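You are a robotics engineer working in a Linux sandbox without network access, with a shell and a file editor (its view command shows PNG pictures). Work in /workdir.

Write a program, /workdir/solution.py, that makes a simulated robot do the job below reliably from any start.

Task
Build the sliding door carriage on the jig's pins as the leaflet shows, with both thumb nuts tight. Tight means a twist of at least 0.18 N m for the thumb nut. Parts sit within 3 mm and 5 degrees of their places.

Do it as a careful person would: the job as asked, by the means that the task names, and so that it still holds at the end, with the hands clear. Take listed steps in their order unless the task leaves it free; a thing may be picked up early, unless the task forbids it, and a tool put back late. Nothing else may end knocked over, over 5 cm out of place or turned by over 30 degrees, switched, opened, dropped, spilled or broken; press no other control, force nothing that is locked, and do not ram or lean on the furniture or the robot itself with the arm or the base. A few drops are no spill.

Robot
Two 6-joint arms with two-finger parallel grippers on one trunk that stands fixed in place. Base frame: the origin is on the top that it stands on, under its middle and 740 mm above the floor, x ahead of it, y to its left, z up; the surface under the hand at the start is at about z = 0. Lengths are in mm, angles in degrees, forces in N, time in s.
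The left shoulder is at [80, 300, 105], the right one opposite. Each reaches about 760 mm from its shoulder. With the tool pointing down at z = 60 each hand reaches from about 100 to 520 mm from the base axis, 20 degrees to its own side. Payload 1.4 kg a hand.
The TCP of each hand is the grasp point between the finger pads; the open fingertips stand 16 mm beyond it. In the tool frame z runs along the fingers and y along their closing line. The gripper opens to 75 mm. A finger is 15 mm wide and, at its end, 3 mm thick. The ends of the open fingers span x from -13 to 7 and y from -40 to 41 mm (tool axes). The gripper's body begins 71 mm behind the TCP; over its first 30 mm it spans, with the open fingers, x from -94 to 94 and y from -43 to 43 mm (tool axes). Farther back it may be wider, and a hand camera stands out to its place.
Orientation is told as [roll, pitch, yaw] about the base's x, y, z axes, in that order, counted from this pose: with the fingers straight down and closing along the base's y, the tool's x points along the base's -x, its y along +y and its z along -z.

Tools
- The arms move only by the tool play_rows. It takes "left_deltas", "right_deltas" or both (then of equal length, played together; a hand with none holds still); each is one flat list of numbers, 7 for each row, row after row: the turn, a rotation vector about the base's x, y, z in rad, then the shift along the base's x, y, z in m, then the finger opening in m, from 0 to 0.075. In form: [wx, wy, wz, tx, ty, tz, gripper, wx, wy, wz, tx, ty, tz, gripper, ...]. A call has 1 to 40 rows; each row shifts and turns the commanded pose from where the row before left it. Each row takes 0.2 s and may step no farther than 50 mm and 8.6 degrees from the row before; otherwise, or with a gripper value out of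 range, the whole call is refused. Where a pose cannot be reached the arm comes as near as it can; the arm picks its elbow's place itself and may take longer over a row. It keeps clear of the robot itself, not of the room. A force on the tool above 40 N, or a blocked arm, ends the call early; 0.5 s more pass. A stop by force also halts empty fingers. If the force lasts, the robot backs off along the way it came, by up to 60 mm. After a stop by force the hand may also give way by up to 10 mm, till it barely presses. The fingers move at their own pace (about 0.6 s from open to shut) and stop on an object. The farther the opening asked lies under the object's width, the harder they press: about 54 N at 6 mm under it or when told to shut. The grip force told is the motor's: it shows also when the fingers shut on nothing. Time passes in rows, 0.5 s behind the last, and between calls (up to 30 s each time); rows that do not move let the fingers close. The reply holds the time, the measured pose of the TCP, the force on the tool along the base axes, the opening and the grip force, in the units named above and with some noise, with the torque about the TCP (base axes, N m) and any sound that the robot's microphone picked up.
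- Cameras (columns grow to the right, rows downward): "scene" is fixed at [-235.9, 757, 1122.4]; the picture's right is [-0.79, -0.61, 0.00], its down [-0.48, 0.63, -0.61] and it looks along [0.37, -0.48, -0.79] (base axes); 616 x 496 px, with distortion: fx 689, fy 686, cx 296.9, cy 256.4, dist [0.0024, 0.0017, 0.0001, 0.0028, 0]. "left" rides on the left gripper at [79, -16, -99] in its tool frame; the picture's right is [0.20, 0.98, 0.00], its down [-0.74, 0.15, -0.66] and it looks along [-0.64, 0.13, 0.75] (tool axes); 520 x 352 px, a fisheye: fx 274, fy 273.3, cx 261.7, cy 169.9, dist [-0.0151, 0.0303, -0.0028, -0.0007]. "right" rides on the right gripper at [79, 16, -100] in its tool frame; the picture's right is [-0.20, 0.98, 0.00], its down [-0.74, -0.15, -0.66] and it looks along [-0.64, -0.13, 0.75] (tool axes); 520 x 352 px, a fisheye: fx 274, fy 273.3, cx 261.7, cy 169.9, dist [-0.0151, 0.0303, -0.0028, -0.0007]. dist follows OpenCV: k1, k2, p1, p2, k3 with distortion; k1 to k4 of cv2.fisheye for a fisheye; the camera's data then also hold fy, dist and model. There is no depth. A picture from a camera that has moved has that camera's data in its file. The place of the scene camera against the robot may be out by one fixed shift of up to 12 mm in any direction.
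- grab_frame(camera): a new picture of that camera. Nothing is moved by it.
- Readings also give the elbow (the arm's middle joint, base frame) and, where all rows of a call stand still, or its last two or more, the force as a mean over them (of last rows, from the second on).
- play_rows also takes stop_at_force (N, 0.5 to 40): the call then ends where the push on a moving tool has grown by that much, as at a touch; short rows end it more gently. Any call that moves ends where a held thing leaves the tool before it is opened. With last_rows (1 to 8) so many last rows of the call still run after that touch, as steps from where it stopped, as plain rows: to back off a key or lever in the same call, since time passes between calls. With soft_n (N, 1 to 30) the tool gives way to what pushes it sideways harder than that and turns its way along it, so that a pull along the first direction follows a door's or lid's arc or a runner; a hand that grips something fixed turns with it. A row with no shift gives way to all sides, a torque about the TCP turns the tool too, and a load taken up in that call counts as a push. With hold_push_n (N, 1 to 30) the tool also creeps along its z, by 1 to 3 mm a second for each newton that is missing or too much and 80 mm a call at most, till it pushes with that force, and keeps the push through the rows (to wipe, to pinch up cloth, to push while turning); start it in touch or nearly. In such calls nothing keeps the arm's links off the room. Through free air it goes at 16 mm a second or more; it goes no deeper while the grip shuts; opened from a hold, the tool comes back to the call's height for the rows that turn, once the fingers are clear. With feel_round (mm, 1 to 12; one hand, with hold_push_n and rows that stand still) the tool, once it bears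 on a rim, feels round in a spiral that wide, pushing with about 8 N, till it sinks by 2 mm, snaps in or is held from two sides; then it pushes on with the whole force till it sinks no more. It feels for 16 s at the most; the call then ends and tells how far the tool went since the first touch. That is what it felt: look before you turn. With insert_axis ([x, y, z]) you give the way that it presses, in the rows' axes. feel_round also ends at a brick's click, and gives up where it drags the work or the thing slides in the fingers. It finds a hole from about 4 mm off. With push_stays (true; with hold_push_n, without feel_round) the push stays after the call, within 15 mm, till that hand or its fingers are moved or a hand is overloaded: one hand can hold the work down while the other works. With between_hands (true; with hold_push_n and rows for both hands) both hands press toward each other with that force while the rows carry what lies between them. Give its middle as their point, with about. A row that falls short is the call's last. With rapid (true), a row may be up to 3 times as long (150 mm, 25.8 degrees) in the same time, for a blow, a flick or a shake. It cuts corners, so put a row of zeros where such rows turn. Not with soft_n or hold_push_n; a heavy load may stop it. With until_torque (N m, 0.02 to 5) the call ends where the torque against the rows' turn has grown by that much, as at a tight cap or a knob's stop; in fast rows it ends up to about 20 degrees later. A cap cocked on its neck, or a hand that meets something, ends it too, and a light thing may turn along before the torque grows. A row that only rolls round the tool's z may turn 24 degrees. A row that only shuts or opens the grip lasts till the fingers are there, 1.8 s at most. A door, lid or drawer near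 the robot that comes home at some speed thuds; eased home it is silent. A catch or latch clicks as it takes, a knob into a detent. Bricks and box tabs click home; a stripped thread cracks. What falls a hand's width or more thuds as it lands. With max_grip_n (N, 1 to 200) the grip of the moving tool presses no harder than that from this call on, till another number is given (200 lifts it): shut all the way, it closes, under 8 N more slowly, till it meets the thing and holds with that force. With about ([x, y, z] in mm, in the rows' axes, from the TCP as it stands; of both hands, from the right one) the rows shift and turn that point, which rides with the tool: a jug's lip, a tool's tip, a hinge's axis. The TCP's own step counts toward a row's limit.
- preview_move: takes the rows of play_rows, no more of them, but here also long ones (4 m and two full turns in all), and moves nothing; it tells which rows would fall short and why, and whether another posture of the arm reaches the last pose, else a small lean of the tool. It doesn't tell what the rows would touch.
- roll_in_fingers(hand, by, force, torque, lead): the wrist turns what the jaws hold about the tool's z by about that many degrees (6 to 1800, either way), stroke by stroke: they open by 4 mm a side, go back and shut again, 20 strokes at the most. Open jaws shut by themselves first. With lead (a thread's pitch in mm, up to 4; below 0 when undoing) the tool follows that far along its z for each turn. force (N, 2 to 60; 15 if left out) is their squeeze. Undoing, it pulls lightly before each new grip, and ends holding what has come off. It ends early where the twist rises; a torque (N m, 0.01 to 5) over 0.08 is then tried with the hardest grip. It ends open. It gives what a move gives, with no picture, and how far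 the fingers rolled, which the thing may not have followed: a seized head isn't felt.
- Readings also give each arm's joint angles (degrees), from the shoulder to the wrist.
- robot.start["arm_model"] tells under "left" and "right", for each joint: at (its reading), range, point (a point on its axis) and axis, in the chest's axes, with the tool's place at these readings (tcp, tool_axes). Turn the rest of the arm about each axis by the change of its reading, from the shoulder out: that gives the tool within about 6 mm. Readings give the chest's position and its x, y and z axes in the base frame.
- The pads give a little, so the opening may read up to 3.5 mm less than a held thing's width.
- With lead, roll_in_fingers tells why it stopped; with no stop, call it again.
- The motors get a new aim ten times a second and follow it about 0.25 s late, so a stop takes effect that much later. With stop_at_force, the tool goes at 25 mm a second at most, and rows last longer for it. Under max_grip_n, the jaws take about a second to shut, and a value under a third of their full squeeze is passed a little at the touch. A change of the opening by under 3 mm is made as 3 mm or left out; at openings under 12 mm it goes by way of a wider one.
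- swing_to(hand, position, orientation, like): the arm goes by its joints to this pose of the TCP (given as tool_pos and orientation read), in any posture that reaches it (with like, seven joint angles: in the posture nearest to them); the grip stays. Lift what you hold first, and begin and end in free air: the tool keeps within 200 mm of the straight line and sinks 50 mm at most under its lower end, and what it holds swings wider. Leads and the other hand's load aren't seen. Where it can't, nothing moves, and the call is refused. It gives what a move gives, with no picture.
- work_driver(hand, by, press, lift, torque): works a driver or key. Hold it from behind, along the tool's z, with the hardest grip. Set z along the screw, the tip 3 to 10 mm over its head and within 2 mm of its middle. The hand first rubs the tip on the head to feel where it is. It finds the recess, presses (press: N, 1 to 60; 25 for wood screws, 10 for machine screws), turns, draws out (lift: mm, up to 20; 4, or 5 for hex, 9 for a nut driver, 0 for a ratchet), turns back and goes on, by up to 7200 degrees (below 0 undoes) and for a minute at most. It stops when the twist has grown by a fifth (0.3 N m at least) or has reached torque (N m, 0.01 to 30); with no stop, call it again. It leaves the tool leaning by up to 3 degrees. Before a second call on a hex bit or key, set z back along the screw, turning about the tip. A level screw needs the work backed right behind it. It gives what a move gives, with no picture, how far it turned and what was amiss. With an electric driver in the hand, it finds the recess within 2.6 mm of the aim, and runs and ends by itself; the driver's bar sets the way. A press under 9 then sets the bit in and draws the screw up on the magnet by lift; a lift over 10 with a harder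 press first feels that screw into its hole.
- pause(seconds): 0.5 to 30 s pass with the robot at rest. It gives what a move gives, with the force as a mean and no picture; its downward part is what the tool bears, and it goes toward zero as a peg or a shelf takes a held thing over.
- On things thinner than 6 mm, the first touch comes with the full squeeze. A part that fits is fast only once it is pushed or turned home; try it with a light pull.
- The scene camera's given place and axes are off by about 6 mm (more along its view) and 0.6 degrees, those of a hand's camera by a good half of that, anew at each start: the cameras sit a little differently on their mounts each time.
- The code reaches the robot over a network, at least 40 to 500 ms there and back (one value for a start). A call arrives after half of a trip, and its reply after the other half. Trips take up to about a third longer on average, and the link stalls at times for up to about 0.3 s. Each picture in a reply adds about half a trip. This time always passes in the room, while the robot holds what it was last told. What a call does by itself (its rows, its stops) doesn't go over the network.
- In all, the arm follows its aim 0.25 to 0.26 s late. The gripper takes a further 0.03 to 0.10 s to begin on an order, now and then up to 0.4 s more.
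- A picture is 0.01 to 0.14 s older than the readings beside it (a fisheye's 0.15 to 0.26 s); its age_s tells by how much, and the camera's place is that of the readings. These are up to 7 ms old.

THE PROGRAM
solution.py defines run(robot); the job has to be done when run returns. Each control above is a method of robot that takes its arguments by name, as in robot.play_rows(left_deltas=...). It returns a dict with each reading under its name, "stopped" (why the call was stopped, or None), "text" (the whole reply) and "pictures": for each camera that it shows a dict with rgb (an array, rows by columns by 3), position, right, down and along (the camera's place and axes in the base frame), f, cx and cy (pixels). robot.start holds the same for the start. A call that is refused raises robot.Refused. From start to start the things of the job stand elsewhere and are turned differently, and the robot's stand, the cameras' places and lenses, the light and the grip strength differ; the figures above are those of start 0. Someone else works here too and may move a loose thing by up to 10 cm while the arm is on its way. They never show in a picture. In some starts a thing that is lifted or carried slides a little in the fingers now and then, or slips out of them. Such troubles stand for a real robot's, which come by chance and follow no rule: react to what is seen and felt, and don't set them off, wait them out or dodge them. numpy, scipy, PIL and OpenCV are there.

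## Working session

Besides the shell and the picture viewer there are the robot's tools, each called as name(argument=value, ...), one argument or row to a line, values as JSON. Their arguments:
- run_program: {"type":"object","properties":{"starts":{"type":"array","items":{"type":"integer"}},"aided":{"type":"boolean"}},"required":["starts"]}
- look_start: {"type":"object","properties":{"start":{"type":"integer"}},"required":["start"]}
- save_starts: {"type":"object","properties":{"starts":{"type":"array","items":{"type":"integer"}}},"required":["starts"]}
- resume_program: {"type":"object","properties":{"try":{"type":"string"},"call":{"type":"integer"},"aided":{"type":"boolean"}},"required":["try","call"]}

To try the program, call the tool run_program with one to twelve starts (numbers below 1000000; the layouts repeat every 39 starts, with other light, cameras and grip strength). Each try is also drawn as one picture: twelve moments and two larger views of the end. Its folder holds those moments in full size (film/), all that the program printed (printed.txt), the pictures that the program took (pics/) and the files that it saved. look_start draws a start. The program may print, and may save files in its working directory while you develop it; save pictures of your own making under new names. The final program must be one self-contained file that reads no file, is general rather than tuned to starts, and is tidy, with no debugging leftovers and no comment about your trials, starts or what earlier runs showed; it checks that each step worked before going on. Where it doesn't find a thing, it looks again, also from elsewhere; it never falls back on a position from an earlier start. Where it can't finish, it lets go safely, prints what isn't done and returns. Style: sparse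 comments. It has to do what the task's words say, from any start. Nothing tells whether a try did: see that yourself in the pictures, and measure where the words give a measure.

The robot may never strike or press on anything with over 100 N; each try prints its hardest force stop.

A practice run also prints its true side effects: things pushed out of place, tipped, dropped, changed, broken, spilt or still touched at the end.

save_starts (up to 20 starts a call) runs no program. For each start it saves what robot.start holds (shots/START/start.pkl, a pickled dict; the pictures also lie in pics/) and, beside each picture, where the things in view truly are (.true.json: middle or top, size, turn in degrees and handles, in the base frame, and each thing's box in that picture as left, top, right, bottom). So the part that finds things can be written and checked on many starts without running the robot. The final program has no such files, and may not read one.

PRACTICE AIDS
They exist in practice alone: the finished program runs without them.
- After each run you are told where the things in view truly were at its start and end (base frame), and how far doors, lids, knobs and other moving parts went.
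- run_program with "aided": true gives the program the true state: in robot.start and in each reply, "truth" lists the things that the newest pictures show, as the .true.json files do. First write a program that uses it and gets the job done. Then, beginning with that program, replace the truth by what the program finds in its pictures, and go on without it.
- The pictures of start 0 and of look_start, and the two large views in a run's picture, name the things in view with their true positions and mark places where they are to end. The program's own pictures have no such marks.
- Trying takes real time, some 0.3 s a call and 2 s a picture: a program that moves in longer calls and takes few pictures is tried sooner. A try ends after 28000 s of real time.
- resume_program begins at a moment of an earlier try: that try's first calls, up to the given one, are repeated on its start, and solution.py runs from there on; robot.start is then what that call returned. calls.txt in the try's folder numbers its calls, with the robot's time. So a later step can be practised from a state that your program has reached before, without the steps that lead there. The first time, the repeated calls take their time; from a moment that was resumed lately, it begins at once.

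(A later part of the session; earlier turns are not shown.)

```bash
cd /workdir; cat src/c_chain.py src/d_picture.py src/e_belief.py
```

```text
# ---------------------------------------------------------------- kinematics

class Chain:
    """An arm's six joints: a swing, three parallel pitches, a side tilt and a roll."""

    def __init__(self, model, chest):
        real = [i for i, (lo, hi) in enumerate(model["range"]) if hi > lo]
        self.zero, self.limits = rad(model["at"])[real], rad(model["range"])[real]
        self.points = np.array(model["point"], float)[real] + chest
        self.axes = unit(np.array(model["axis"], float)[real])
        self.home = pose(orthonormal(np.transpose(model["tool_axes"])), model["tcp"] + chest)
        self.base = self.points[0] * (1, 1, 0)
        normal, tilt, roll = self.axes[3:]
        self.wrist = self.points[4] + tilt * ((self.points[5] - self.points[4]) @ tilt)
        self.radial = np.cross(normal, EZ)
        self.basis = orthonormal(np.transpose([tilt, normal, np.cross(tilt, normal)]))
        local = self.basis.T @ roll
        self.roll_sign = np.sign(local[2])
        self.tilt_zero = np.arctan(-local[1] / local[2])
        plane = np.vstack([self.points[1:4], self.wrist]) - self.base
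        self.plane = plane[:, 2] + 1j * (plane @ self.radial)
        upper, fore = np.diff(self.plane[:3])
        self.straight = self.zero[2] - np.angle(fore / upper)

    def links(self, q):
        """How each link has moved from the model's posture."""
        R = rot((np.asarray(q) - self.zero)[..., None] * self.axes)
        T = pose(R, self.points - (R @ self.points[..., None])[..., 0])
        for i in range(1, 6):
            T[..., i, :, :] = T[..., i - 1, :, :] @ T[..., i, :, :]
        return T

    def tool(self, q):
        return self.links(q)[..., 5, :, :] @ self.home

    def jacobian(self, q):
        T = self.links(q)
        axes = (T[:, :3, :3] @ self.axes[..., None])[..., 0]
        return np.hstack([axes, np.cross(apply(T, self.points[:, None])[:, 0], axes)]).T

    def solve(self, T):
        """Joint angles for tool poses; the arm is stretched out toward those beyond its reach."""
        M = T.reshape(-1, 4, 4) @ inv(self.home)
        w = apply(M, self.wrist[None])[:, 0] - self.base
        out = np.hypot(w[:, 0], w[:, 1])
        aside = np.arcsin(np.clip((self.wrist - self.base) @ self.axes[3] / out, -1, 1))
        swing = wrap(np.arctan2(w[:, 1], w[:, 0]) - aside - np.arctan2(*self.radial[1::-1]))
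        R = rot(np.outer(-swing, EZ)) @ M[:, :3, :3]
        R = self.basis.T @ R @ self.basis @ rot(EX * self.tilt_zero)
        pitch = np.arctan2(R[:, 0, 2], R[:, 2, 2])
        tilt = np.arcsin(np.clip(-R[:, 1, 2], -1, 1)) - self.tilt_zero
        roll = np.arctan2(R[:, 1, 0], R[:, 1, 1]) * self.roll_sign
        shoulder, elbow, knuckle, wrist = self.plane
        upper, fore = elbow - shoulder, knuckle - elbow
        reach = w[:, 2] + 1j * out * np.cos(aside) - (wrist - knuckle) * np.exp(1j * pitch) - shoulder
        cos = (np.abs(reach) ** 2 - abs(upper) ** 2 - abs(fore) ** 2) / (2 * abs(upper * fore))
        bend = np.arccos(np.clip(cos, -1, 1))
        flex = bend - np.angle(fore / upper)
        lift = np.angle(reach / (upper + fore * np.exp(1j * flex)))
        q = self.zero + np.stack([swing * self.axes[0, 2], lift, flex,
                                  wrap(pitch - lift - flex), tilt, roll], 1)
        q[:, 0] = wrap(q[:, 0] - self.limits[0].mean()) + self.limits[0].mean()
        return q.reshape(T.shape[:-2] + (6,))

    def room(self, q):
        """By how many degrees the joints stay inside their limits and short of full stretch."""
        room = np.minimum(q - self.limits[:, 0], self.limits[:, 1] - q).min(-1)
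        return deg(np.minimum(room, (q[..., 2] - self.straight) / 3 - rad(2)))


# ---------------------------------------------------------------- pictures

# Red and blue against green, as multiples of the table top's; range of brightness; leeway.
COLOURS = {
    "table": (1, 1, 0.55, 1.08, 1), "plywood": (0.98, 0.98, 1.17, 1.45, 1),
    "beech": (1.04, 0.96, 0.9, 1.22, 1), "paper": (0.9, 1.19, 0.9, 1.4, 1),
    "brass": (1.12, 0.5, 0.4, 1.25, 1.4), "red": (2.1, 1.16, 0.33, 0.72, 2.5),
    "orange": (1.38, 0.77, 0.55, 1.05, 1.4), "blue": (0.6, 1.87, 0.4, 0.95, 2.2),
    "white": (0.88, 1.23, 0.6, 1.55, 1), "aluminium": (0.86, 1.28, 0.78, 1.6, 1),
    "steel": (0.85, 1.28, 0.5, 1.25, 1), "felt": (0.92, 1.23, 0.45, 0.9, 1),
    "black": (0.9, 1.22, 0.15, 0.58, 1),
}
TABLE_TINT = np.array([1.15, 1.0, 0.76])


def ridges(rgb, blur):
    """Edge strength in eight directions, less that of the surroundings."""
    soft = cv2.GaussianBlur(rgb, (0, 0), 0.7)
    gx, gy = cv2.Sobel(soft, -1, 1, 0) / 8, cv2.Sobel(soft, -1, 0, 1) / 8
    xx, xy, yy = (cv2.transform(p, np.ones((1, 3))) for p in (gx * gx, gx * gy, gy * gy))
    power = np.float32([(xx + yy) / 2 + np.cos(a) * (xx - yy) / 2 + np.sin(a) * xy
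                        for a in np.float32(np.arange(8) * np.pi / 4)])
    g = np.sqrt(np.maximum(power, 0))
    g = np.maximum(g - 0.7 * np.roll(g, 4, 0) - 1, 0)
    return np.array([cv2.GaussianBlur(e, (0, 0), blur) - 0.7 * cv2.blur(e, (int(8 * blur) | 1,) * 2)
                     for e in g / (g + 5)]) * np.float32(np.hypot(1, blur / 1.2))


def direction(normals):
    return np.round(np.arctan2(normals[..., 1], normals[..., 0]) * 8 / np.pi).astype(int) % 8


class Picture:
    """One camera picture with its lens; T is the camera's pose as read."""

    def __init__(self, data):
        self.rgb = np.asarray(data["rgb"], np.float32)
        self.h, self.w = self.rgb.shape[:2]
        self.f = np.array([data["f"], data.get("fy", data["f"])])
        self.c = np.array([data["cx"], data["cy"]])
        self.k = np.r_[data.get("dist", []), np.zeros(5)]
        self.fisheye = data.get("model") == "fisheye"
        axes = np.transpose([data["right"], data["down"], data["along"]])
        self.T = pose(orthonormal(axes), data["position"])
        self.light = cv2.GaussianBlur(((self.rgb + 1) / 256) ** 2.2, (0, 0), 0.6)
        self.hidden = np.pad(np.zeros((self.h - 6, self.w - 6), np.uint8), 3, constant_values=1)
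        self._ridges, self._colours = {}, {}

    def _radial(self, t2):
        k = self.k
        if self.fisheye:
            return 1 + t2 * (k[0] + t2 * (k[1] + t2 * (k[2] + t2 * k[3])))
        return 1 + t2 * (k[0] + t2 * (k[1] + t2 * k[4]))

    def _distort(self, a, b):
        r2, k = a * a + b * b, self.k
        scale = self._radial(r2) + 2 * (k[2] * b + k[3] * a)
        return a * scale + k[3] * r2, b * scale + k[2] * r2

    def project(self, X):
        """Pixels of points given in the camera's frame."""
        x, y, z = X[..., 0], X[..., 1], X[..., 2]
        if self.fisheye:
            r = np.sqrt(x * x + y * y) + 1e-9
            t = np.minimum(np.arctan2(r, z), 1.7)
            scale = t * self._radial(t * t) / r
            a, b = x * scale, y * scale
        else:
            a, b = self._distort(*(np.clip(v / np.maximum(z, 1e-3), -2, 2) for v in (x, y)))
        return np.stack([a * self.f[0] + self.c[0], b * self.f[1] + self.c[1]], -1)

    def slopes(self, uv):
        """How steeply the rays through these pixels rise, roughly."""
        d = (uv - self.c) / self.f
        r = norm(d, axis=1, keepdims=True) + 1e-9
        return unit(np.c_[d, r / np.tan(r) if self.fisheye else r ** 0]) @ self.T[2, :3]

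    def cover(self, X, margin):
        """Marks the outline of a convex set of points as hidden."""
        corners = cv2.convexHull(np.round(self.project(X)).astype(np.int32))
        cv2.fillConvexPoly(self.hidden, corners, 1)
        cv2.polylines(self.hidden, [corners], True, 1, 2 * margin + 1)

    def resample(self, image, uv):
        return cv2.remap(image, uv.astype(np.float32), None, cv2.INTER_LINEAR,
                         borderMode=cv2.BORDER_REPLICATE)

    def _index(self, uv):
        u = np.clip(uv[..., 0] + 0.5, 0, self.w - 1).astype(int)
        return np.clip(uv[..., 1] + 0.5, 0, self.h - 1).astype(int), u

    def clear(self, uv):
        return self.hidden[self._index(uv)] == 0

    def lookup(self, image, uv, unseen, layer=()):
        index = self._index(uv)
        return np.where(self.hidden[index], unseen, image[layer + index])

    def trace(self, T, P, tangents):
        """Pixels and normals of edge points, and the pixels that 1 mm of edge takes up."""
        uv = self.project(apply(T, P))
        d = (self.project(apply(T, P + 0.1 * tangents)) - uv) * 10
        return uv, unit(d[:, ::-1] * (-1, 1)), norm(d, axis=1)

    def sensitivity(self, T, P):
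        """Pixel motion (n, 2, 6) per twist of the points' frame."""
        steps = np.r_[[1e-4] * 3, [1e-2] * 3]
        moved = self.project(apply(T @ nudge(np.diag(steps)), P)) - self.project(apply(T, P))
        return np.moveaxis(moved, 0, -1) / steps

    def find_edges(self, uv, n, reach, low=-99.0, high=99.0):
        """Offset along each normal to the best edge between low and high, and its contrast."""
        s = np.arange(-np.ceil(reach) - 1.5, np.ceil(reach) + 1.6, 0.5)
        along = np.array([-1.0, 0, 1])[:, None] * (n[:, ::-1] * (1, -1))[:, None]
        G = (uv[:, None] + s[:, None] * n[:, None])[:, :, None] + along[:, None]
        v = self.resample(self.light, G.reshape(len(uv), -1, 2)).reshape(len(uv), -1, 3, 3).mean(2)
        g = norm(v[:, 2:] - v[:, :-2], axis=2)
        a, b, c, s = g[:, :-2], g[:, 1:-1], g[:, 2:], s[2:-2]
        contrast = 116 * b / (v[:, 2:-2].mean(2) + 0.004) ** 0.55
        peak = (b >= a) & (b > c) & (s > np.reshape(low, (-1, 1))) & (s < np.reshape(high, (-1, 1)))
        best = (peak * np.sqrt(contrast) * np.exp(-0.5 * (s / (0.8 * reach)) ** 2)).argmax(1)
        i = np.arange(len(uv)), best
        offset = s[best] + 0.25 * (a[i] - c[i]) / np.minimum(a[i] - 2 * b[i] + c[i], -1e-9)
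        return offset * peak[i], contrast[i] * peak[i]

    def ridges(self, blur):
        if blur not in self._ridges:
            self._ridges[blur] = ridges(self.rgb, blur)
        return self._ridges[blur]

    @cached_property
    def table(self):
        """The table top's colour all over the picture, as if nothing were clipped."""
        uv = grid(np.arange(4, self.w - 4, 6), np.arange(4, self.h - 4, 6))
        c = self.rgb[uv[:, 1], uv[:, 0]] + 1.0
        for k in (1, 0):
            c[:, k] = np.where(c[:, k] > 248, np.maximum(
                c[:, k], c[:, k + 1] * TABLE_TINT[k] / TABLE_TINT[k + 1]), c[:, k])
        tint = np.log(c / c[:, 1:2] / TABLE_TINT)
        tan = self.clear(uv) & (self.slopes(uv) < -0.3) & (np.abs(tint).max(1) < 0.2) & (c[:, 1] > 80)
        if tan.sum() < 40:
            return np.broadcast_to(np.float32(170 * TABLE_TINT), self.rgb.shape)

        def terms(p):
            a, b = ((p - self.c) / 300).T
            return np.c_[a * 0 + 1, a, b, a * a, a * b, b * b]

        A, y = terms(uv[tan]), np.log(c[tan])
        level = np.median(y - y[:, 1:2], 0) + np.percentile(y[:, 1], 40)
        fit = np.zeros((6, 3))
        for width in (0.15, 0.1, 0.07, 0.07):
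            w = 1 / (1 + ((y - level - A @ fit) ** 2).sum(1, keepdims=True) / width ** 2) ** 2
            fit = np.linalg.solve(A.T @ (A * w) + 8 * np.eye(6), A.T @ ((y - level) * w))
        coarse = terms(grid(np.linspace(0, self.h, 32), np.linspace(0, self.w, 32))[:, ::-1])
        return cv2.resize(np.exp(level + coarse @ fit).reshape(32, 32, 3).astype(np.float32),
                          (self.w, self.h))

    def _likeness(self, name):
        red, blue, dark, bright, leeway = COLOURS[name]
        soft = cv2.GaussianBlur(self.rgb, (0, 0), 0.7)
        weights = np.float32([[1 / 3, 1 / 3, 1 / 3], [0.8, -0.8, 0], [0.35, 0.35, -0.7]]) / leeway
        weights[0] *= 0.6
        best = np.inf
        for shade in np.exp(span(np.log(dark), np.log(bright), 0.14)):
            expected = np.minimum(cv2.transform(self.table, np.diag([red, 1, blue]) * shade), 255)
            miss = cv2.transform(soft - expected, weights)
            best = np.minimum(best, cv2.transform(miss * miss, np.ones((1, 3))))
        return 1 / (1 + best / (3 + 0.025 * soft.mean(2)) ** 2 / 4) ** 3

    def colour(self, name):
        """For each pixel, from 0 to 1: has it this colour rather than the table's?"""
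        for key in {"table", name} - set(self._colours):
            self._colours[key] = self._likeness(key)
        own = self._colours[name]
        return own / (own + self._colours["table"] * (name != "table") + 0.04)


# ---------------------------------------------------------------- estimation

class Belief:
    """Kalman filter over the errors of all links; each link keeps its own mean."""

    def __init__(self):
        self.links, self.P = [], np.zeros((0, 0))

    def add(self, link):
        self.links.append(link)
        self.P = np.pad(self.P, (0, 6))
        return slice(len(self.P) - 6, len(self.P))

    def fade(self, slot, keep, variances):
        self.P[slot] *= keep
        self.P[:, slot] *= keep
        self.P[slot, slot] += np.diag(variances) if np.ndim(variances) == 1 else variances

    def relate(self, frame, link):
        """The link's pose in another's frame or the room's, with its Jacobian and covariance."""
        T = link.pose()
        J = adjoint(inv(T)) @ (link.jacobian() - (frame.jacobian() if frame else 0))
        return inv(frame.pose()) @ T if frame else T, J, J @ self.P @ J.T

    def update(self, J, S, change, information=None):
        """Takes up a fitted change of a pose whose prior covariance was S."""
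        G = self.P @ J.T
        for link, step in zip(self.links, (G @ np.linalg.solve(S, change)).reshape(-1, 6)):
            link.correct(step)
        if information is not None:
            self.P -= G @ np.linalg.solve(np.eye(6) + information @ S, information) @ G.T
            self.P = (self.P + self.P.T) / 2


class Link:
    """An uncertain pose that rides on its parent, or stands in the room."""

    def __init__(self, belief, parent, T, variances):
        self.belief, self.slot = belief, belief.add(self)
        self.reset(parent, T, variances)

    def reset(self, parent, T, variances):
        self.parent, self.T = parent, T
        self.belief.fade(self.slot, 0, variances)

    def loosen(self, variances):
        self.belief.fade(self.slot, 1, variances)

    def pose(self):
        return self.parent.pose() @ self.T if self.parent else self.T

    def motions(self):
        return adjoint(self.pose())

    def jacobian(self):
        J = self.parent.jacobian() if self.parent else np.zeros((6, len(self.belief.P)))
        J[:, self.slot] += self.motions()
        return J

    def correct(self, step):
        self.T = self.T @ nudge(step)


class Joints(Link):
    """The tool's pose by the joints, whose readings are off by fixed amounts."""

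    def __init__(self, belief, stand, chain):
        super().__init__(belief, stand, None, rad([0.6, 1.0, 0.8, 2.5, 2.0, 3.2]) ** 2)
        self.chain, self.read, self.offsets = chain, chain.zero, np.zeros(6)

    def ground(self):
        return self.parent.pose() @ shift(*-self.chain.base)

    def pose(self):
        return self.ground() @ self.chain.tool(self.read + self.offsets)

    def motions(self):
        return adjoint(self.ground()) @ self.chain.jacobian(self.read + self.offsets)

    def correct(self, step):
        self.offsets = self.offsets + step


class Thing(Link):
    def __init__(self, belief, kind, T, variances, parent=None):
        super().__init__(belief, parent, T, variances)
        self.kind, self.shape = kind, SHAPES[kind]
        self.doubts, self.failures = 0, []


def root(S):
    w, V = np.linalg.eigh(S)
    return V * np.sqrt(np.maximum(w, 0))


class Sight:
    """Fits a shape to a picture. Poses are in the camera's frame."""

    FLOOR = np.diag(spread(0.08, 0.05, 0.08, 0.12))

    def __init__(self, picture, shape, others=()):
        self.picture, self.shape, self.others = picture, shape, others

    def unobstructed(self, T, P):
        ok = self.picture.clear(self.picture.project(apply(T, P)))
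        for shape, To in self.others:
            ok[ok] = ~shape.hides(apply(inv(To) @ T, P[ok]), inv(To)[:3, 3])
        return ok

    def share(self, T):
        """How much of the shape's top is in view."""
        return self.unobstructed(T, np.vstack(list(self.shape.patches.values()))).mean()

    def size(self, T):
        return self.shape.radius * self.picture.f[0] / norm(apply(T, self.shape.centre))

    def edges(self, T):
        E = self.shape.outline(inv(T)[:3, 3])
        E = E[self.unobstructed(T, E[:, 0] + 0.15 * E[:, 2])]
        rays = unit(E[:, 0] - inv(T)[:3, 3])
        return E[norm(np.cross(rays, E[:, 1]), axis=1) > 0.35, :2]

    def doubt(self, T, S):
        """By how many pixels the shape may be out."""
        J = self.picture.sensitivity(T, self.shape.skin[::1 + len(self.shape.skin) // 30])
        return np.sqrt(np.median(np.einsum("nia,ab,nib->n", J, S, J)))

    def search(self, T, S):
        """A rough fit from far off: ever closer rounds of random trials."""
        picture, L = self.picture, root(S)
        doubt, z = self.doubt(T, S), rng.standard_normal((1500, 6)) * 1.3
        best = z[0] = np.zeros(6)
        for blur in [b for b in (6, 4, 2.5, 2.5, 1.5, 1.2) if b < max(doubt / 2, 1.6)]:
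            Tb = T @ nudge(L @ best)
            E = self.edges(Tb)
            if len(E) < 12:
                break
            P, tangents = np.swapaxes(E[::1 + len(E) // 130], 0, 1)
            _, n, weight = picture.trace(Tb, P, tangents)
            poses = T @ nudge(z @ L.T)
            score = picture.lookup(picture.ridges(blur), picture.project(apply(poses, P)),
                                   0.1, (direction(n),)) @ weight / weight.sum()
            order = np.argsort(0.006 * (z * z).sum(1) - score - 0.7 * self.colouring(poses, Tb))
            best, J = z[order[0]], picture.sensitivity(Tb, P).reshape(-1, 6) @ L
            step = root(np.linalg.inv(4 * np.eye(6) + J.T @ J / len(P) / (0.45 * blur) ** 2))
            z = z[order[(60 * rng.random(600) ** 2).astype(int)]] + rng.standard_normal((600, 6)) @ step.T
            z[0] = best
        return T @ nudge(L @ best)

    def colouring(self, poses, T):
        """How well the poses put the shape's colours on the picture's, from 0 to 1."""
        total, count = 0, 1
        for name, P in self.shape.patches.items():
            P = P[self.unobstructed(T, P)] if name in COLOURS else []
            if len(P):
                uv = self.picture.project(apply(poses, P[::1 + len(P) // 60]))
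                total += len(P) * self.picture.lookup(self.picture.colour(name), uv, 0.3).mean(-1)
                count += len(P)
        return total / count

    def refine(self, T0, S, T, reach):
        """Pulls the shape's edges onto the picture's; gives pose, information and support."""
        picture, information, support = self.picture, np.zeros((6, 6)), 0.0
        reaches = [r for r in (5, 3.5, 2.5) if r <= reach] + [2, 1.5, 1.5]
        for i, r in enumerate(reaches):
            if i % 3 == 0:
                P, tangents = np.swapaxes(self.edges(T), 0, 1)
                if len(P) < 12:
                    return T, np.zeros((6, 6)), 0.0
                uv, n, scale = picture.trace(T, P, tangents)
                low, high = self._windows(uv, n)
                length = np.minimum(scale * self.shape.step, 8) * ramp(np.minimum(-low, high), 0.3, 1.5)
            uv, n, _ = picture.trace(T, P, tangents)
            offset, contrast = picture.find_edges(uv, n, r, low, high)
            J = np.einsum("ni,nia->na", n, picture.sensitivity(T, P))
            off, step = twist(inv(T0) @ T), np.zeros(6)
            for _ in range(3):
                w = length / 4 * ramp(contrast, 2, 14) / (1 + ((offset - J @ step) / (0.3 * r)) ** 2)
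                information = J.T @ (J * w[:, None])
                step = np.linalg.solve(S @ information + np.eye(6), S @ J.T @ (w * offset) - off)
            T = T @ nudge(step)
            hits = ramp(contrast, 2, 6) * ramp(np.abs(offset - J @ step), 1.0, 0.6)
            support = hits @ length / (length.sum() + 10)
        return T, information, support

    @staticmethod
    def _windows(uv, n):
        """Each edge point may look half way to the next edge that runs beside it."""
        near = cKDTree(uv).query(uv, min(30, len(uv)))[1]
        d = uv[near] - uv[:, None]
        s = (d * n[:, None]).sum(2)
        t = np.abs(d[..., 0] * n[:, None, 1] - d[..., 1] * n[:, None, 0])
        rival = (t < 4) & (np.abs((n[near] * n[:, None]).sum(2)) > 0.8) & (np.abs(s) > 0.3 + 0.3 * t)
        return np.where(rival & (s < 0), s, -99).max(1) / 2, np.where(rival & (s > 0), s, 99).min(1) / 2

    def fit(self, T0, S):
        doubt = self.doubt(T0, S)
        fits = [self.refine(T0, S, T0, 2 * doubt)] if doubt < 5 else []
        if not fits or fits[0][2] < 0.6 and doubt > 1:
            fits.append(self.refine(T0, S, self.search(T0, S), 2 * doubt))
        return max(fits, key=lambda f: f[2])
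```

```bash
cd /workdir; cat src/f_hand.py src/g_arm.py src/h_world.py
```

```text
# ---------------------------------------------------------------- the hand's own shape

# Points of a finger in the tool's frame, y counted outward from the pad.
FINGER_EDGES = np.array([
    [(5.38, 2.79, 16.61), (5.65, 7.51, -11.03)], [(5.65, 7.51, -11.03), (5.48, 24.42, -51.18)],
    [(-6.88, -0.14, 15.11), (-52.32, 2.48, -35.8)], [(5.0, 0.16, 16.06), (5.38, 2.79, 16.61)],
    [(5.0, 0.16, 16.06), (-6.88, -0.14, 15.11)]])
FINGER_HULLS = [
    np.array([(5, 0, 16), (5.4, 2.8, 16.6), (-7, 0, 15), (-7, 2.8, 15),
              (5.6, 7.5, -11), (5.6, 0, -11), (-30, 1, -11), (-30, 5, -11)]),
    np.array([(5.6, 7.5, -11), (5.6, 0, -11), (-30, 1, -11), (-30, 5, -11), (5.5, 24.4, -51),
              (5.5, 25, -68), (5.5, 0, -68), (-75, 3, -62), (-65, 20, -68)])]


FINGER = np.array([(x, y, z) for z in np.r_[span(16, -11, 5), span(-21, -68, 12)]
                   for x in span(5.5, 0.89 * z - 21, 5 if z > -12 else 12)
                   for y in (0, np.interp(z, (-51, -11, 16), (24, 7.5, 3)))])


def fingers(P, opening):
    return [(P + np.multiply.outer(opening, [EY / 2])) * (1, side, 1) for side in BOTH]


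def hide_fingers(picture, mount, opening):
    for hull in FINGER_HULLS:
        for P in fingers((hull[:, None] + hull).reshape(-1, 3) / 2, opening):
            picture.cover(apply(inv(mount), P), 2)
    picture.cover(apply(inv(mount), grid([-60, 8], span(-46, 46, 16), [-68, -110])), 3)


def calibrate_mount(picture, mount, opening):
    """Finds the camera's true place on the hand from the outline of the fingers."""
    counts = (10, 12, 20, 2, 2)
    P = np.vstack([np.linspace(a, b, k + 2)[1:-1] for (a, b), k in zip(FINGER_EDGES, counts)])
    tangents = np.repeat(unit(FINGER_EDGES[:, 1] - FINGER_EDGES[:, 0]), counts, 0)
    P, tangents = np.vstack(fingers(P, opening)), np.vstack(fingers(tangents, 0))
    T0 = inv(mount)
    A = adjoint(mount)
    S = A @ np.diag(spread(0.25, 0.25, 4, 4)) @ A.T
    _, n, _ = picture.trace(T0, P, tangents)
    trials = pose(t=grid(*[span(-12, 12, 1.0)] * 3)) @ T0
    T = trials[picture.lookup(picture.ridges(1.5), picture.project(apply(trials, P)),
                              0, (direction(n),)).sum(1).argmax()]
    for reach in (3, 2, 2, 1.5, 1.5):
        uv, n, _ = picture.trace(T, P, tangents)
        offset, contrast = picture.find_edges(uv, n, reach)
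        J = np.einsum("ni,nia->na", n, picture.sensitivity(T, P))
        w = 4 * ramp(contrast, 5, 30) / (1 + (3 * offset / reach) ** 2)
        T = T @ nudge(np.linalg.solve(S @ J.T @ (J * w[:, None]) + np.eye(6),
                                      S @ J.T @ (w * offset) - twist(inv(T0) @ T)))
    return inv(T)


# ---------------------------------------------------------------- arms

PLAY = spread(0.12, 0.15, 0.5, 0.5)


def beads(a, b, radius, count):
    return np.c_[np.linspace(a, b, count), np.full(count, radius)]


POLE = np.vstack([beads((0, 0, 10), (0, 0, 70), 50, 3), beads((-4, 0, 90), (-169, 0, 545), 30, 18),
                  beads((-140, 0, 620), (-130, 0, 680), 90, 2)])
HAND = np.vstack([beads((-55, -12, -92), (-55, 12, -92), 40, 2), beads((-10, -22, -88), (-10, 22, -88), 25, 3),
                  beads((10, 0, -110), (62, 0, -112), 14, 4), [(82, 0, -104, 27), (-44, 0, -135, 42)]])


def balls(P, radii=0.0):
    return np.concatenate([P, np.broadcast_to(np.reshape(radii, (-1, 1)), P.shape[:-1] + (1,))], -1)


def finger_balls(T, opening):
    return balls(apply(T, np.concatenate(fingers(FINGER, opening), -2)))


def lowest(B):
    return (B[..., 2] - B[..., 3]).min(-1)


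class Arm:
    """One arm: where it truly is, and how to move it there."""

    def __init__(self, robot, belief, name):
        start = robot.start
        self.robot, self.name, self.side = robot, name, 1 if name == "left" else -1
        self.chain = chain = Chain(start["arm_model"][name], np.array(start["chest position"]))
        self.joints = Joints(belief, Link(belief, None, shift(*chain.base), spread(0.3, 0.3, 13, 10)), chain)
        self.flange = Link(belief, self.joints, np.eye(4), spread(0.3, 0.3, 1.5, 1.5))
        self.tool = Link(belief, self.flange, np.eye(4), PLAY)
        p = chain.points
        self.bulk = [(0, beads(chain.base + 30 * EZ, p[1], 55, 3)), (1, beads(p[1], p[2], 45, 7)),
                     (2, beads(p[2], p[2] + 40 * EZ, 62, 2)), (2, beads(p[2] + 40 * EZ, p[3], 45, 7)),
                     (3, beads(p[3], chain.wrist, 55, 3)), (4, beads(chain.wrist, p[5], 45, 2))]
        self.held, self.held_width, self.opening, self.reading = None, 0.0, 75.0, np.eye(4)
        self.read(start)
        self.aim = self.reading
        self.lens = Picture(start["pictures"][name])
        mount = calibrate_mount(self.lens, inv(self.reading) @ self.lens.T, self.width)
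        hide_fingers(self.lens, mount, 0)
        self.camera = Link(belief, self.tool, mount, np.zeros(6))
        _, J, S = belief.relate(None, self.tool)
        belief.update(J, S, np.zeros(6), np.diag([0, 0, 0, 1, 1, 1]) / 6 ** 2)

    def read(self, reply):
        R = Rotation.from_euler("xyz", reply[self.name + "_orientation"], degrees=True).as_matrix()
        T = pose(R, reply[self.name + "_tool_pos"]) @ DOWN
        moved = twist(inv(self.reading) @ T)
        way = norm(moved[3:]) + 200 * norm(moved[:3])
        keep = np.exp(-max(way - 0.7, 0) / 60) * (0.8 if way > 1.2 else 1)
        self.tool.T = between(np.eye(4), self.tool.T, keep)
        self.tool.belief.fade(self.tool.slot, keep, (1 - keep ** 2) * PLAY)
        self.reading, self.joints.read = T, self.chain.solve(T)
        self.width = reply[self.name + "_gripper_width"]
        self.force = np.array(reply[self.name + "_ft_force"])
        self.torque = np.array(reply[self.name + "_torque"])

    def pose(self):
        return self.tool.pose()

    def solve(self, T):
        """The joint readings that truly put the tool at T."""
        T = inv(self.joints.ground()) @ T @ inv(self.flange.T @ self.tool.T)
        return self.chain.solve(T) - self.joints.offsets

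    def room(self, q):
        return np.minimum(self.chain.room(q), self.chain.room(q + self.joints.offsets) + 2)

    def place(self, q):
        """The tool's true pose at these joint readings."""
        return (self.joints.ground() @ self.chain.tool(q + self.joints.offsets)
                @ self.flange.T @ self.tool.T)

    def spheres(self, q):
        """The arm's bulk as rows of x, y, z and radius."""
        links = self.joints.ground() @ self.chain.links(q + self.joints.offsets)
        parts = [(links[..., i, :, :], b) for i, b in self.bulk] + [(self.place(q), HAND)]
        return np.concatenate([balls(apply(T, b[:, :3]), b[:, 3]) for T, b in parts], -2)

    def hand(self, q):
        """The same for the hand alone, with its fingers and what they hold."""
        T = self.place(q)
        parts = [balls(apply(T, HAND[:, :3]), HAND[:, 3]), finger_balls(T, self.width)[..., ::3, :]]
        if self.held:
            parts.append(balls(apply(T @ self.held.T, thin(self.held.shape.skin, 150))))
        return np.concatenate(parts, -2)

    def posture(self, swing, out, up, tilt=0.0, yaw=0.0):
        """Joint readings for a tool that far out and up, leaning outward by tilt."""
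        return self.solve(shift(*self.chain.base) @ turn(EZ, swing) @ shift(out, 0, up)
                          @ turn(EY, -rad(tilt)) @ turn(EZ, rad(yaw)) @ DOWN)

    def bearing(self, p):
        d = p[..., :2] - self.chain.base[:2]
        return np.arctan2(d[..., 1], d[..., 0]), norm(d, axis=-1)

    def strain(self, T, rise):
        """How awkward the tool poses are, with a straight way up from them; inf out of reach."""
        q = self.solve(T)
        room = np.minimum(self.room(q), self.room(self.solve(shift(z=rise) @ T)))
        return np.where(room > 1.5, ramp(room, 9, 1.5) + 0.07 * q[..., 5] ** 2, np.inf)

    def rows(self, poses):
        path = np.concatenate([[self.aim], poses])
        steps = difference(path[:-1], path[1:]) / (1, 1, 1, 1000, 1000, 1000)
        return np.c_[steps, np.full(len(steps), self.opening / 1000)]

    def allows(self, path):
        """Whether the robot would follow these postures."""
        rows = self.rows(self.chain.tool(thin(path[::-1], 20)[::-1]))
        return "short" not in self.robot.preview_move(**{self.name + "_deltas": rows.ravel().tolist()})["text"]

    def play(self, poses, **options):
        """Sends the aim through poses; gives why it was stopped, if it was."""
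        rows = self.rows(poses)
        for first in range(0, len(rows), 40):
            deltas = {self.name + "_deltas": rows[first:first + 40].ravel().tolist()}
            reply = self.robot.play_rows(**deltas, **options)
            self.read(reply)
            if reply["stopped"] or "out of reach" in reply["text"]:
                self.aim = self.reading
                return reply["stopped"] or "out of reach"
        self.aim = poses[-1]

    def move(self, poses):
        if reason := self.play(poses):
            raise Trouble(f"the {self.name} arm was stopped: {reason}")

    def glide(self, postures, pace=1.0):
        """Follows postures from the present one, starting and ending gently."""
        q = densify(np.vstack([self.chain.solve(self.aim), postures]), 0.03)
        T = self.chain.tool(q)
        steps = difference(T[:-1], T[1:])
        way = np.r_[0, np.cumsum(np.maximum(norm(steps[:, :3], axis=1) / 0.14, norm(steps[:, 3:], axis=1) / 45))]
        t = np.linspace(0, 1, int(1.5 * way[-1] / pace) + 4)[1:]
        at = np.r_[t * t * (3 - 2 * t), 1] * way[-1]
        self.move(self.chain.tool(np.transpose([np.interp(at, way, joint) for joint in q.T])))
        self.aim = between(self.aim, self.reading, 0.4)

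    def toward(self, T, stride=8.0):
        """Aims that move the tool by as much as it is away from T; a slight turn is left out."""
        way = difference(self.reading, self.chain.tool(self.solve(T)))
        way[:3] *= norm(way[:3]) > rad(0.9)
        count = int(max(norm(way[:3]) / 0.05, norm(way[3:]) / stride)) + 1
        steps = np.outer(np.arange(1, count + 1) / count, way)
        return pose(rot(steps[:, :3]) @ self.aim[:3, :3], self.aim[:3, 3] + steps[:, 3:])

    def descend(self, T, tolerance):
        """Closes in on T from above, in ever shorter steps that each correct the last."""
        for _ in range(12):
            miss = difference(self.pose(), T)
            height, aside = -miss[5], norm(miss[3:5])
            if height < 0.7 and aside < tolerance and norm(miss[:3]) < rad(1.5):
                return
            rest = 0 if height < 4 else min(height, max(0.25 * height, 2 * aside))
            self.move(self.toward(shift(z=min(height, 0) + rest) @ T))

    def wiggle(self, radius):
        angles = span(0, 2 * np.pi, 0.8)
        self.move([*shift(radius * np.cos(angles), radius * np.sin(angles)) @ self.aim, self.aim])

    def grip(self, opening):
        self.opening = opening
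        self.move([self.aim] * 2)

    def holds(self):
        return self.held is not None and self.width > self.held_width - 3.5


# ---------------------------------------------------------------- what stands where

TABLE = (-300, 850), (-800, 800)
LEANING = turn(EX, rad(60))
# How many there are of each kind, and the rating from which a fit is believed.
PARTS = {"jig": (1, 1.35), "frame": (1, 1.55), "bar": (1, 1.62), "block": (1, 1.55), "wiper": (1, 1.25),
         "buffer": (1, 1.4), "wheel": (2, 1.55), "nut": (2, 1.25), "bush": (2, 1.0)}
ORDER = [*PARTS, "rests", "leaflet"]


def lying(kind, across):
    """How little is known of a thing on the table; the long ones may lie on their rests."""
    if kind in ("frame", "bar"):
        return spread(4, across, across, 4)
    return spread(0.1, 0 if kind in ROUND else across * (0.5 if kind == "jig" else 2), across, 0.1)


class Plan:
    """A picture redrawn as seen from straight above."""

    CELL, HEIGHT, PAD = 2.5, 14.0, 70

    def __init__(self, picture, world):
        self.picture, self.eye = picture, picture.camera.pose()[:3, 3]
        xs, ys = (np.arange(lo, hi, self.CELL) for lo, hi in TABLE)
        plane = grid(ys, xs, [self.HEIGHT]).reshape(len(ys), len(xs), 3)[..., [1, 0, 2]]
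        seen = world.visible(picture, picture.camera.pose(), plane[::2, ::2], ["leaflet"])
        seen = np.kron(seen, np.ones((2, 2), bool))
        x, y, w, h = cv2.boundingRect(seen.astype(np.uint8))
        crop = np.s_[y:y + max(h, 1), x:x + max(w, 1)]
        self.plane, self.seen = plane[crop], seen[crop]
        self.uv = picture.project(apply(inv(picture.camera.pose()), self.plane))
        self.lines = ridges(picture.resample(picture.rgb, self.uv), 1.2) * self.seen

    def colour(self, name):
        return np.where(self.seen, self.picture.resample(self.picture.colour(name), self.uv), np.float32(0.15))

    def scan(self, kind, count):
        """The likeliest places of a kind of thing, by colour and outline."""
        shape = SHAPES[kind]
        key = next(iter(shape.patches))
        height = np.median(shape.patches[key][:, 2])
        colours = {name: self.colour(name) for name in shape.patches}
        stride = 1 + int(shape.radius / 28)
        strength = cv2.blur(colours[key], (2 * stride + 1,) * 2)[::stride, ::stride]
        cells = np.argsort(-strength, None)[:min(4000, (strength > 0.25).sum())]
        i, j = np.multiply(np.unravel_index(cells, strength.shape), stride)
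        width = self.seen.shape[1] + 2 * self.PAD
        cells = ((i + self.PAD) * width + j + self.PAD)[:, None]
        colours = {name: np.pad(c, self.PAD, constant_values=0.15).ravel() for name, c in colours.items()}
        table = np.pad(self.colour("table"), self.PAD, constant_values=0.15).ravel()
        lines = np.pad(self.lines, [(0, 0)] + [(self.PAD,) * 2] * 2).reshape(8, -1)
        rim = shape.edges[(np.abs(shape.edges[:, 0, 2] - height) < 3) & (shape.edges[:, 1, 2] == 0)]
        rim = rim[::1 + len(rim) // 120]
        around = grid(*[span(-shape.radius - 25, shape.radius + 25, 4)] * 2, [2.0])
        around = around[np.abs(shape.distance(around) - 11) < 6]

        def under(T, P, most=60):
            return cells + np.round(apply(T, P[::1 + len(P) // most]) / self.CELL).astype(int) @ (1, width, 0)

        def rate(T):
            layers = direction(apply(T, np.cross(EZ, rim[:, 1])))
            return (sum(colours[name][under(T, P)].mean(1) * (1 if name == key else 0.25)
                        for name, P in shape.patches.items()) - colours[key][under(T, around)].mean(1)
                    + lines[layers, under(T, rim[:, 0], 999)].mean(1) * (2 if kind == "jig" else 0.7))

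        yaws = [0.0] if kind in ROUND else span(0, 2 * np.pi, min(0.3, 10 / shape.radius))[1:]
        scores = np.array([rate(T) for T in turn(EZ, yaws)])
        best = scores.max(0)
        places = self.eye + (self.plane[i, j] - self.eye) * (self.eye[2] - height) / (self.eye[2] - self.HEIGHT)
        for _ in range(count):
            if best.max(initial=0) < 0.2:
                return
            k = best.argmax()
            T = turn(EZ, yaws[scores[:, k].argmax()])
            if table[under(T, around)[k]].mean() > 0.25:
                yield shift(*places[k, :2]) @ T
            best[norm(places - places[k], axis=1) < max(25, shape.radius / 2)] = 0


class World:
    def __init__(self, robot):
        self.robot, self.belief = robot, Belief()
        self.arms = [Arm(robot, self.belief, name) for name in ("left", "right")]
        scene = Picture(robot.start["pictures"]["scene"])
        self.scene = Link(self.belief, None, scene.T, spread(0.5, 0.5, 7, 9))
        self.things, self.seen = [], {}
        cells = grid(*(span(lo, hi, 22) for lo, hi in TABLE), [7.0])
        out = np.min([arm.bearing(cells)[1] for arm in self.arms], 0)
        likely = ramp(out, 50, 120) * ramp(out, 800, 450) * (0.05 + 0.95 * ramp(cells[:, 0], 0, 150))
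        self.cells, self.unseen = cells[likely > 0], likely[likely > 0]

    def loose(self, kind=None):
        return [t for t in self.things if kind in (None, t.kind) and t.parent is None and t.kind != "jig"]

    def every(self, kind):
        return [t for t in self.things if t.kind == kind]

    def add(self, kind, T, variances, parent=None):
        self.things.append(Thing(self.belief, kind, T, variances, parent))
        return self.things[-1]

    def prepare(self, data, arm=None):
        """Makes a picture ready for use: the robot is masked out of it."""
        picture = Picture(data)
        if arm:
            hide_fingers(picture, arm.camera.T, arm.width)
        picture.camera, picture.plan = arm.camera if arm else self.scene, None
        bulk = [POLE] + [a.spheres(a.joints.read)[:-len(HAND) - 5 if a is arm else None] for a in self.arms]
        ring = turn(EZ, span(0, 2 * np.pi, 0.6))[:, :3, 0]
        view = inv(picture.camera.pose())
        for *centre, radius in np.vstack(bulk):
            c = apply(view, centre)
            if c[2] > -0.3 * norm(c) and norm(c) > 1.3 * radius:
                across = unit(np.cross(c, EX + 0.1 * EY))
                picture.cover(c + radius * ring[:, :2] @ [across, np.cross(unit(c), across)], 3)
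        for a in self.arms:
            if a is not arm:
                for P in fingers(np.vstack(FINGER_HULLS), a.width):
                    X = apply(view @ a.pose(), P)
                    if X[:, 2].min() > 0:
                        picture.cover(X, 4)
        return picture

    def visible(self, picture, eye, P, screens):
        """Which points a camera at eye sees past the things of some kinds."""
        X = apply(inv(eye), P)
        seen = picture.clear(picture.project(X)) & (norm(X, axis=-1) < (2.6 if picture.fisheye else 3) * picture.f[0])
        for thing in self.things:
            if thing.kind in screens:
                view = inv(thing.pose())
                seen[seen] = ~thing.shape.hides(apply(view, P[seen]), apply(view, eye[:3, 3]))
        return seen

    def coverage(self, picture, eye):
        """How well a camera at eye makes out a small part at each place on the table."""
        sharpness = ramp(picture.f[0] / norm(self.cells - eye[:3, 3], axis=1), 0.4, 0.9)
        return sharpness * self.visible(picture, eye, self.cells, ["leaflet", "jig"])

    def sight(self, picture, shape, T, skip=None):
        """A fitter for a shape at about T, which knows what stands in front of it."""
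        view, c, others = inv(picture.camera.pose()), apply(T, shape.centre), []
        for other in self.things:
            To = view @ other.pose()
            co = apply(To, other.shape.centre)
            if other is not skip and norm(co - c * np.clip(co @ c / (c @ c), 0, 1)) < (
                    shape.radius + other.shape.radius):
                others.append((other.shape, To))
        return Sight(picture, shape, others)

    def observe(self, picture, thing):
        """Fits one thing to the picture and learns from it. Gives None if it is not in view."""
        for last in (False, True):
            T, J, S = self.belief.relate(picture.camera, thing)
            S = S + Sight.FLOOR * (400 if thing.kind == "leaflet" else 1)
            sight = self.sight(picture, thing.shape, T, thing)
            if sight.size(T) < 7 or sight.share(T) < 0.2:
                return None
            fit, information, support = sight.fit(T, S)
            change = twist(inv(T) @ fit)
            if support < 0.4 or change @ np.linalg.solve(S, change) > 30 or sight.colouring(fit, fit) < 0.15:
                thing.doubts += sight.size(T) > 10 and sight.share(T) > 0.6
                return 0.0
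            if last or norm(change[:3]) < 0.015 and norm(change[3:]) < 3:
                self.belief.update(J, S, change, information)
                thing.doubts = 0
                return support
            self.belief.update(J, S, change)

    def look(self, arm=None, data=None):
        """Takes a picture, checks what is known against it and searches it for what is missing."""
        camera = arm.name if arm else "scene"
        picture = self.prepare(data or self.robot.grab_frame(camera=camera)["pictures"][camera], arm)
        self.seen = {}
        for thing in sorted(self.things, key=lambda t: ORDER.index(t.kind)):
            self.seen[thing] = self.observe(picture, thing)
            if arm and self.seen[thing] == 0 and thing.kind == "jig":
                arm.tool.loosen(spread(1, 1, 3, 3))
                self.seen[thing] = self.observe(picture, thing)
        for thing in self.loose():
            twin = any(t is not thing and norm(difference(t.pose(), thing.pose())[3:]) < 15
                       for t in self.every(thing.kind))
            if thing.doubts > 1 or twin:
                self.forget(thing)
        self.discover(picture)
        self.unseen *= 1 - 0.85 * self.coverage(picture, picture.camera.pose())
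        return picture

    def forget(self, thing):
        self.things.remove(thing)
        near = norm(self.cells - thing.pose()[:3, 3], axis=1)
        self.unseen = np.maximum(self.unseen, 6 * np.exp(-(near / 110) ** 2))

    def missing(self, kind):
        return PARTS[kind][0] - len(self.every(kind))

    def discover(self, picture):
        if not self.every("leaflet"):
            self.find_leaflet(picture)
        for kind in [k for k in PARTS if self.missing(k)]:
            picture.plan = picture.plan or Plan(picture, self)
            view = inv(picture.camera.pose())
            fits = [self.either_way(picture, kind, view @ place)
                    for place in picture.plan.scan(kind, self.missing(kind) + 2) if self.vacant(kind, place)]
            for rating, T in sorted(fits, key=lambda f: -f[0])[:self.missing(kind)]:
                if rating > PARTS[kind][1]:
                    self.plant(kind, picture, T)

    def vacant(self, kind, place):
        """Whether no known thing accounts for what shows at this place."""
        return all(t.shape.distance(apply(inv(t.pose()) @ place, SHAPES[kind].centre))
                   > (15 if t.kind == kind else -2) for t in self.things if t.kind != "rests")

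    def either_way(self, picture, kind, T, skip=None):
        """Rating and pose of the better fit of a thing at about T, as it is or turned round."""
        shape, fits = SHAPES[kind], []
        middle = shift(*next(iter(shape.patches.values())).mean(0)[:2])
        for T in T @ middle @ turn(EZ, [0] if kind in ROUND + ("bar",) else [0, np.pi]) @ inv(middle):
            sight = self.sight(picture, shape, T, skip)
            T, _, support = sight.fit(T, np.diag(lying(kind, 4)) + Sight.FLOOR)
            whole = ramp(sight.share(T), 0.1, 0.5 if kind == "jig" else 0.75)
            fits.append(((support + sight.colouring(T, T)) * (0.5 + 0.5 * whole), T))
        return max(fits, key=lambda f: f[0])

    def find_leaflet(self, picture):
        """Tries every place on the table for a printed sheet that leans back."""
        shape, view = SHAPES["leaflet"], inv(picture.camera.pose())
        x, y, yaw = grid(span(50, 800, 25), span(-600, 600, 25), span(0, 2 * np.pi, 0.17)[1:]).T
        feet = flat(x, y, yaw)
        feet = feet[inv(view @ feet @ LEANING)[:, 2, 3] > 100]
        busy = cv2.blur(picture.ridges(1.2).max(0), (15, 15))
        paper = picture.colour("paper")
        printed = cv2.blur(paper, (7, 7)) * ramp(cv2.dilate(busy, np.ones((9, 9))), 0.05, 0.2)
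        sheet = apply(LEANING, grid(span(-195, 195, 56), span(12, 290, 56), [0]))
        beside = apply(LEANING, np.vstack([grid([-245, 245], span(20, 290, 55), [0]),
                                           grid(span(-190, 190, 64), [330], [0])]))
        before = grid(span(-190, 190, 48), [-25], [0])

        def mean_at(image, P, unseen):
            return picture.lookup(image, picture.project(apply(view @ feet, P)), unseen).mean(1)

        score = (mean_at(printed, sheet, 0.2) - 0.6 * mean_at(printed, beside, 0.2)
                 + 0.3 * mean_at(picture.colour("table"), before, 0.5))
        sight, A = Sight(picture, shape), adjoint(inv(LEANING))
        for _ in range(40):
            foot = feet[score.argmax()]
            T, _, support = sight.fit(view @ foot @ LEANING, A @ np.diag(spread(0.5, 6, 22, 5)) @ A.T)
            if support > 0.78 and sight.colouring(T, T) > 0.2 and len(sight.edges(T)) > 60:
                self.plant("leaflet", picture, T)
                return True
            score[norm(twist(inv(foot) @ feet) * [0, 0, 150, 1, 1, 0], axis=1) < 50] = -1
        return False

    def plant(self, kind, picture, T):
        """Enters a thing that the picture shows at T."""
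        T = picture.camera.pose() @ T
        if kind == "leaflet":
            T = T @ inv(LEANING)
            foot = Link(self.belief, None, flat(*T[:2, 3], heading(T)), spread(0.1, 3, 25, 1))
            thing = self.add(kind, LEANING, spread(0.3, 0.1, 0.1, 1), foot)
        else:
            eye = picture.camera.pose()[:3, 3]
            c = apply(T, SHAPES[kind].centre)
            p = T[:3, 3] + (c - eye) * T[2, 3] / (eye[2] - c[2])
            thing = self.add(kind, flat(*p[:2], heading(T)), lying(kind, 12))
        self.seen[thing] = self.observe(picture, thing)
        if kind == "jig":
            self.add("rests", np.eye(4), spread(0, 2, 6, 0), thing)
```

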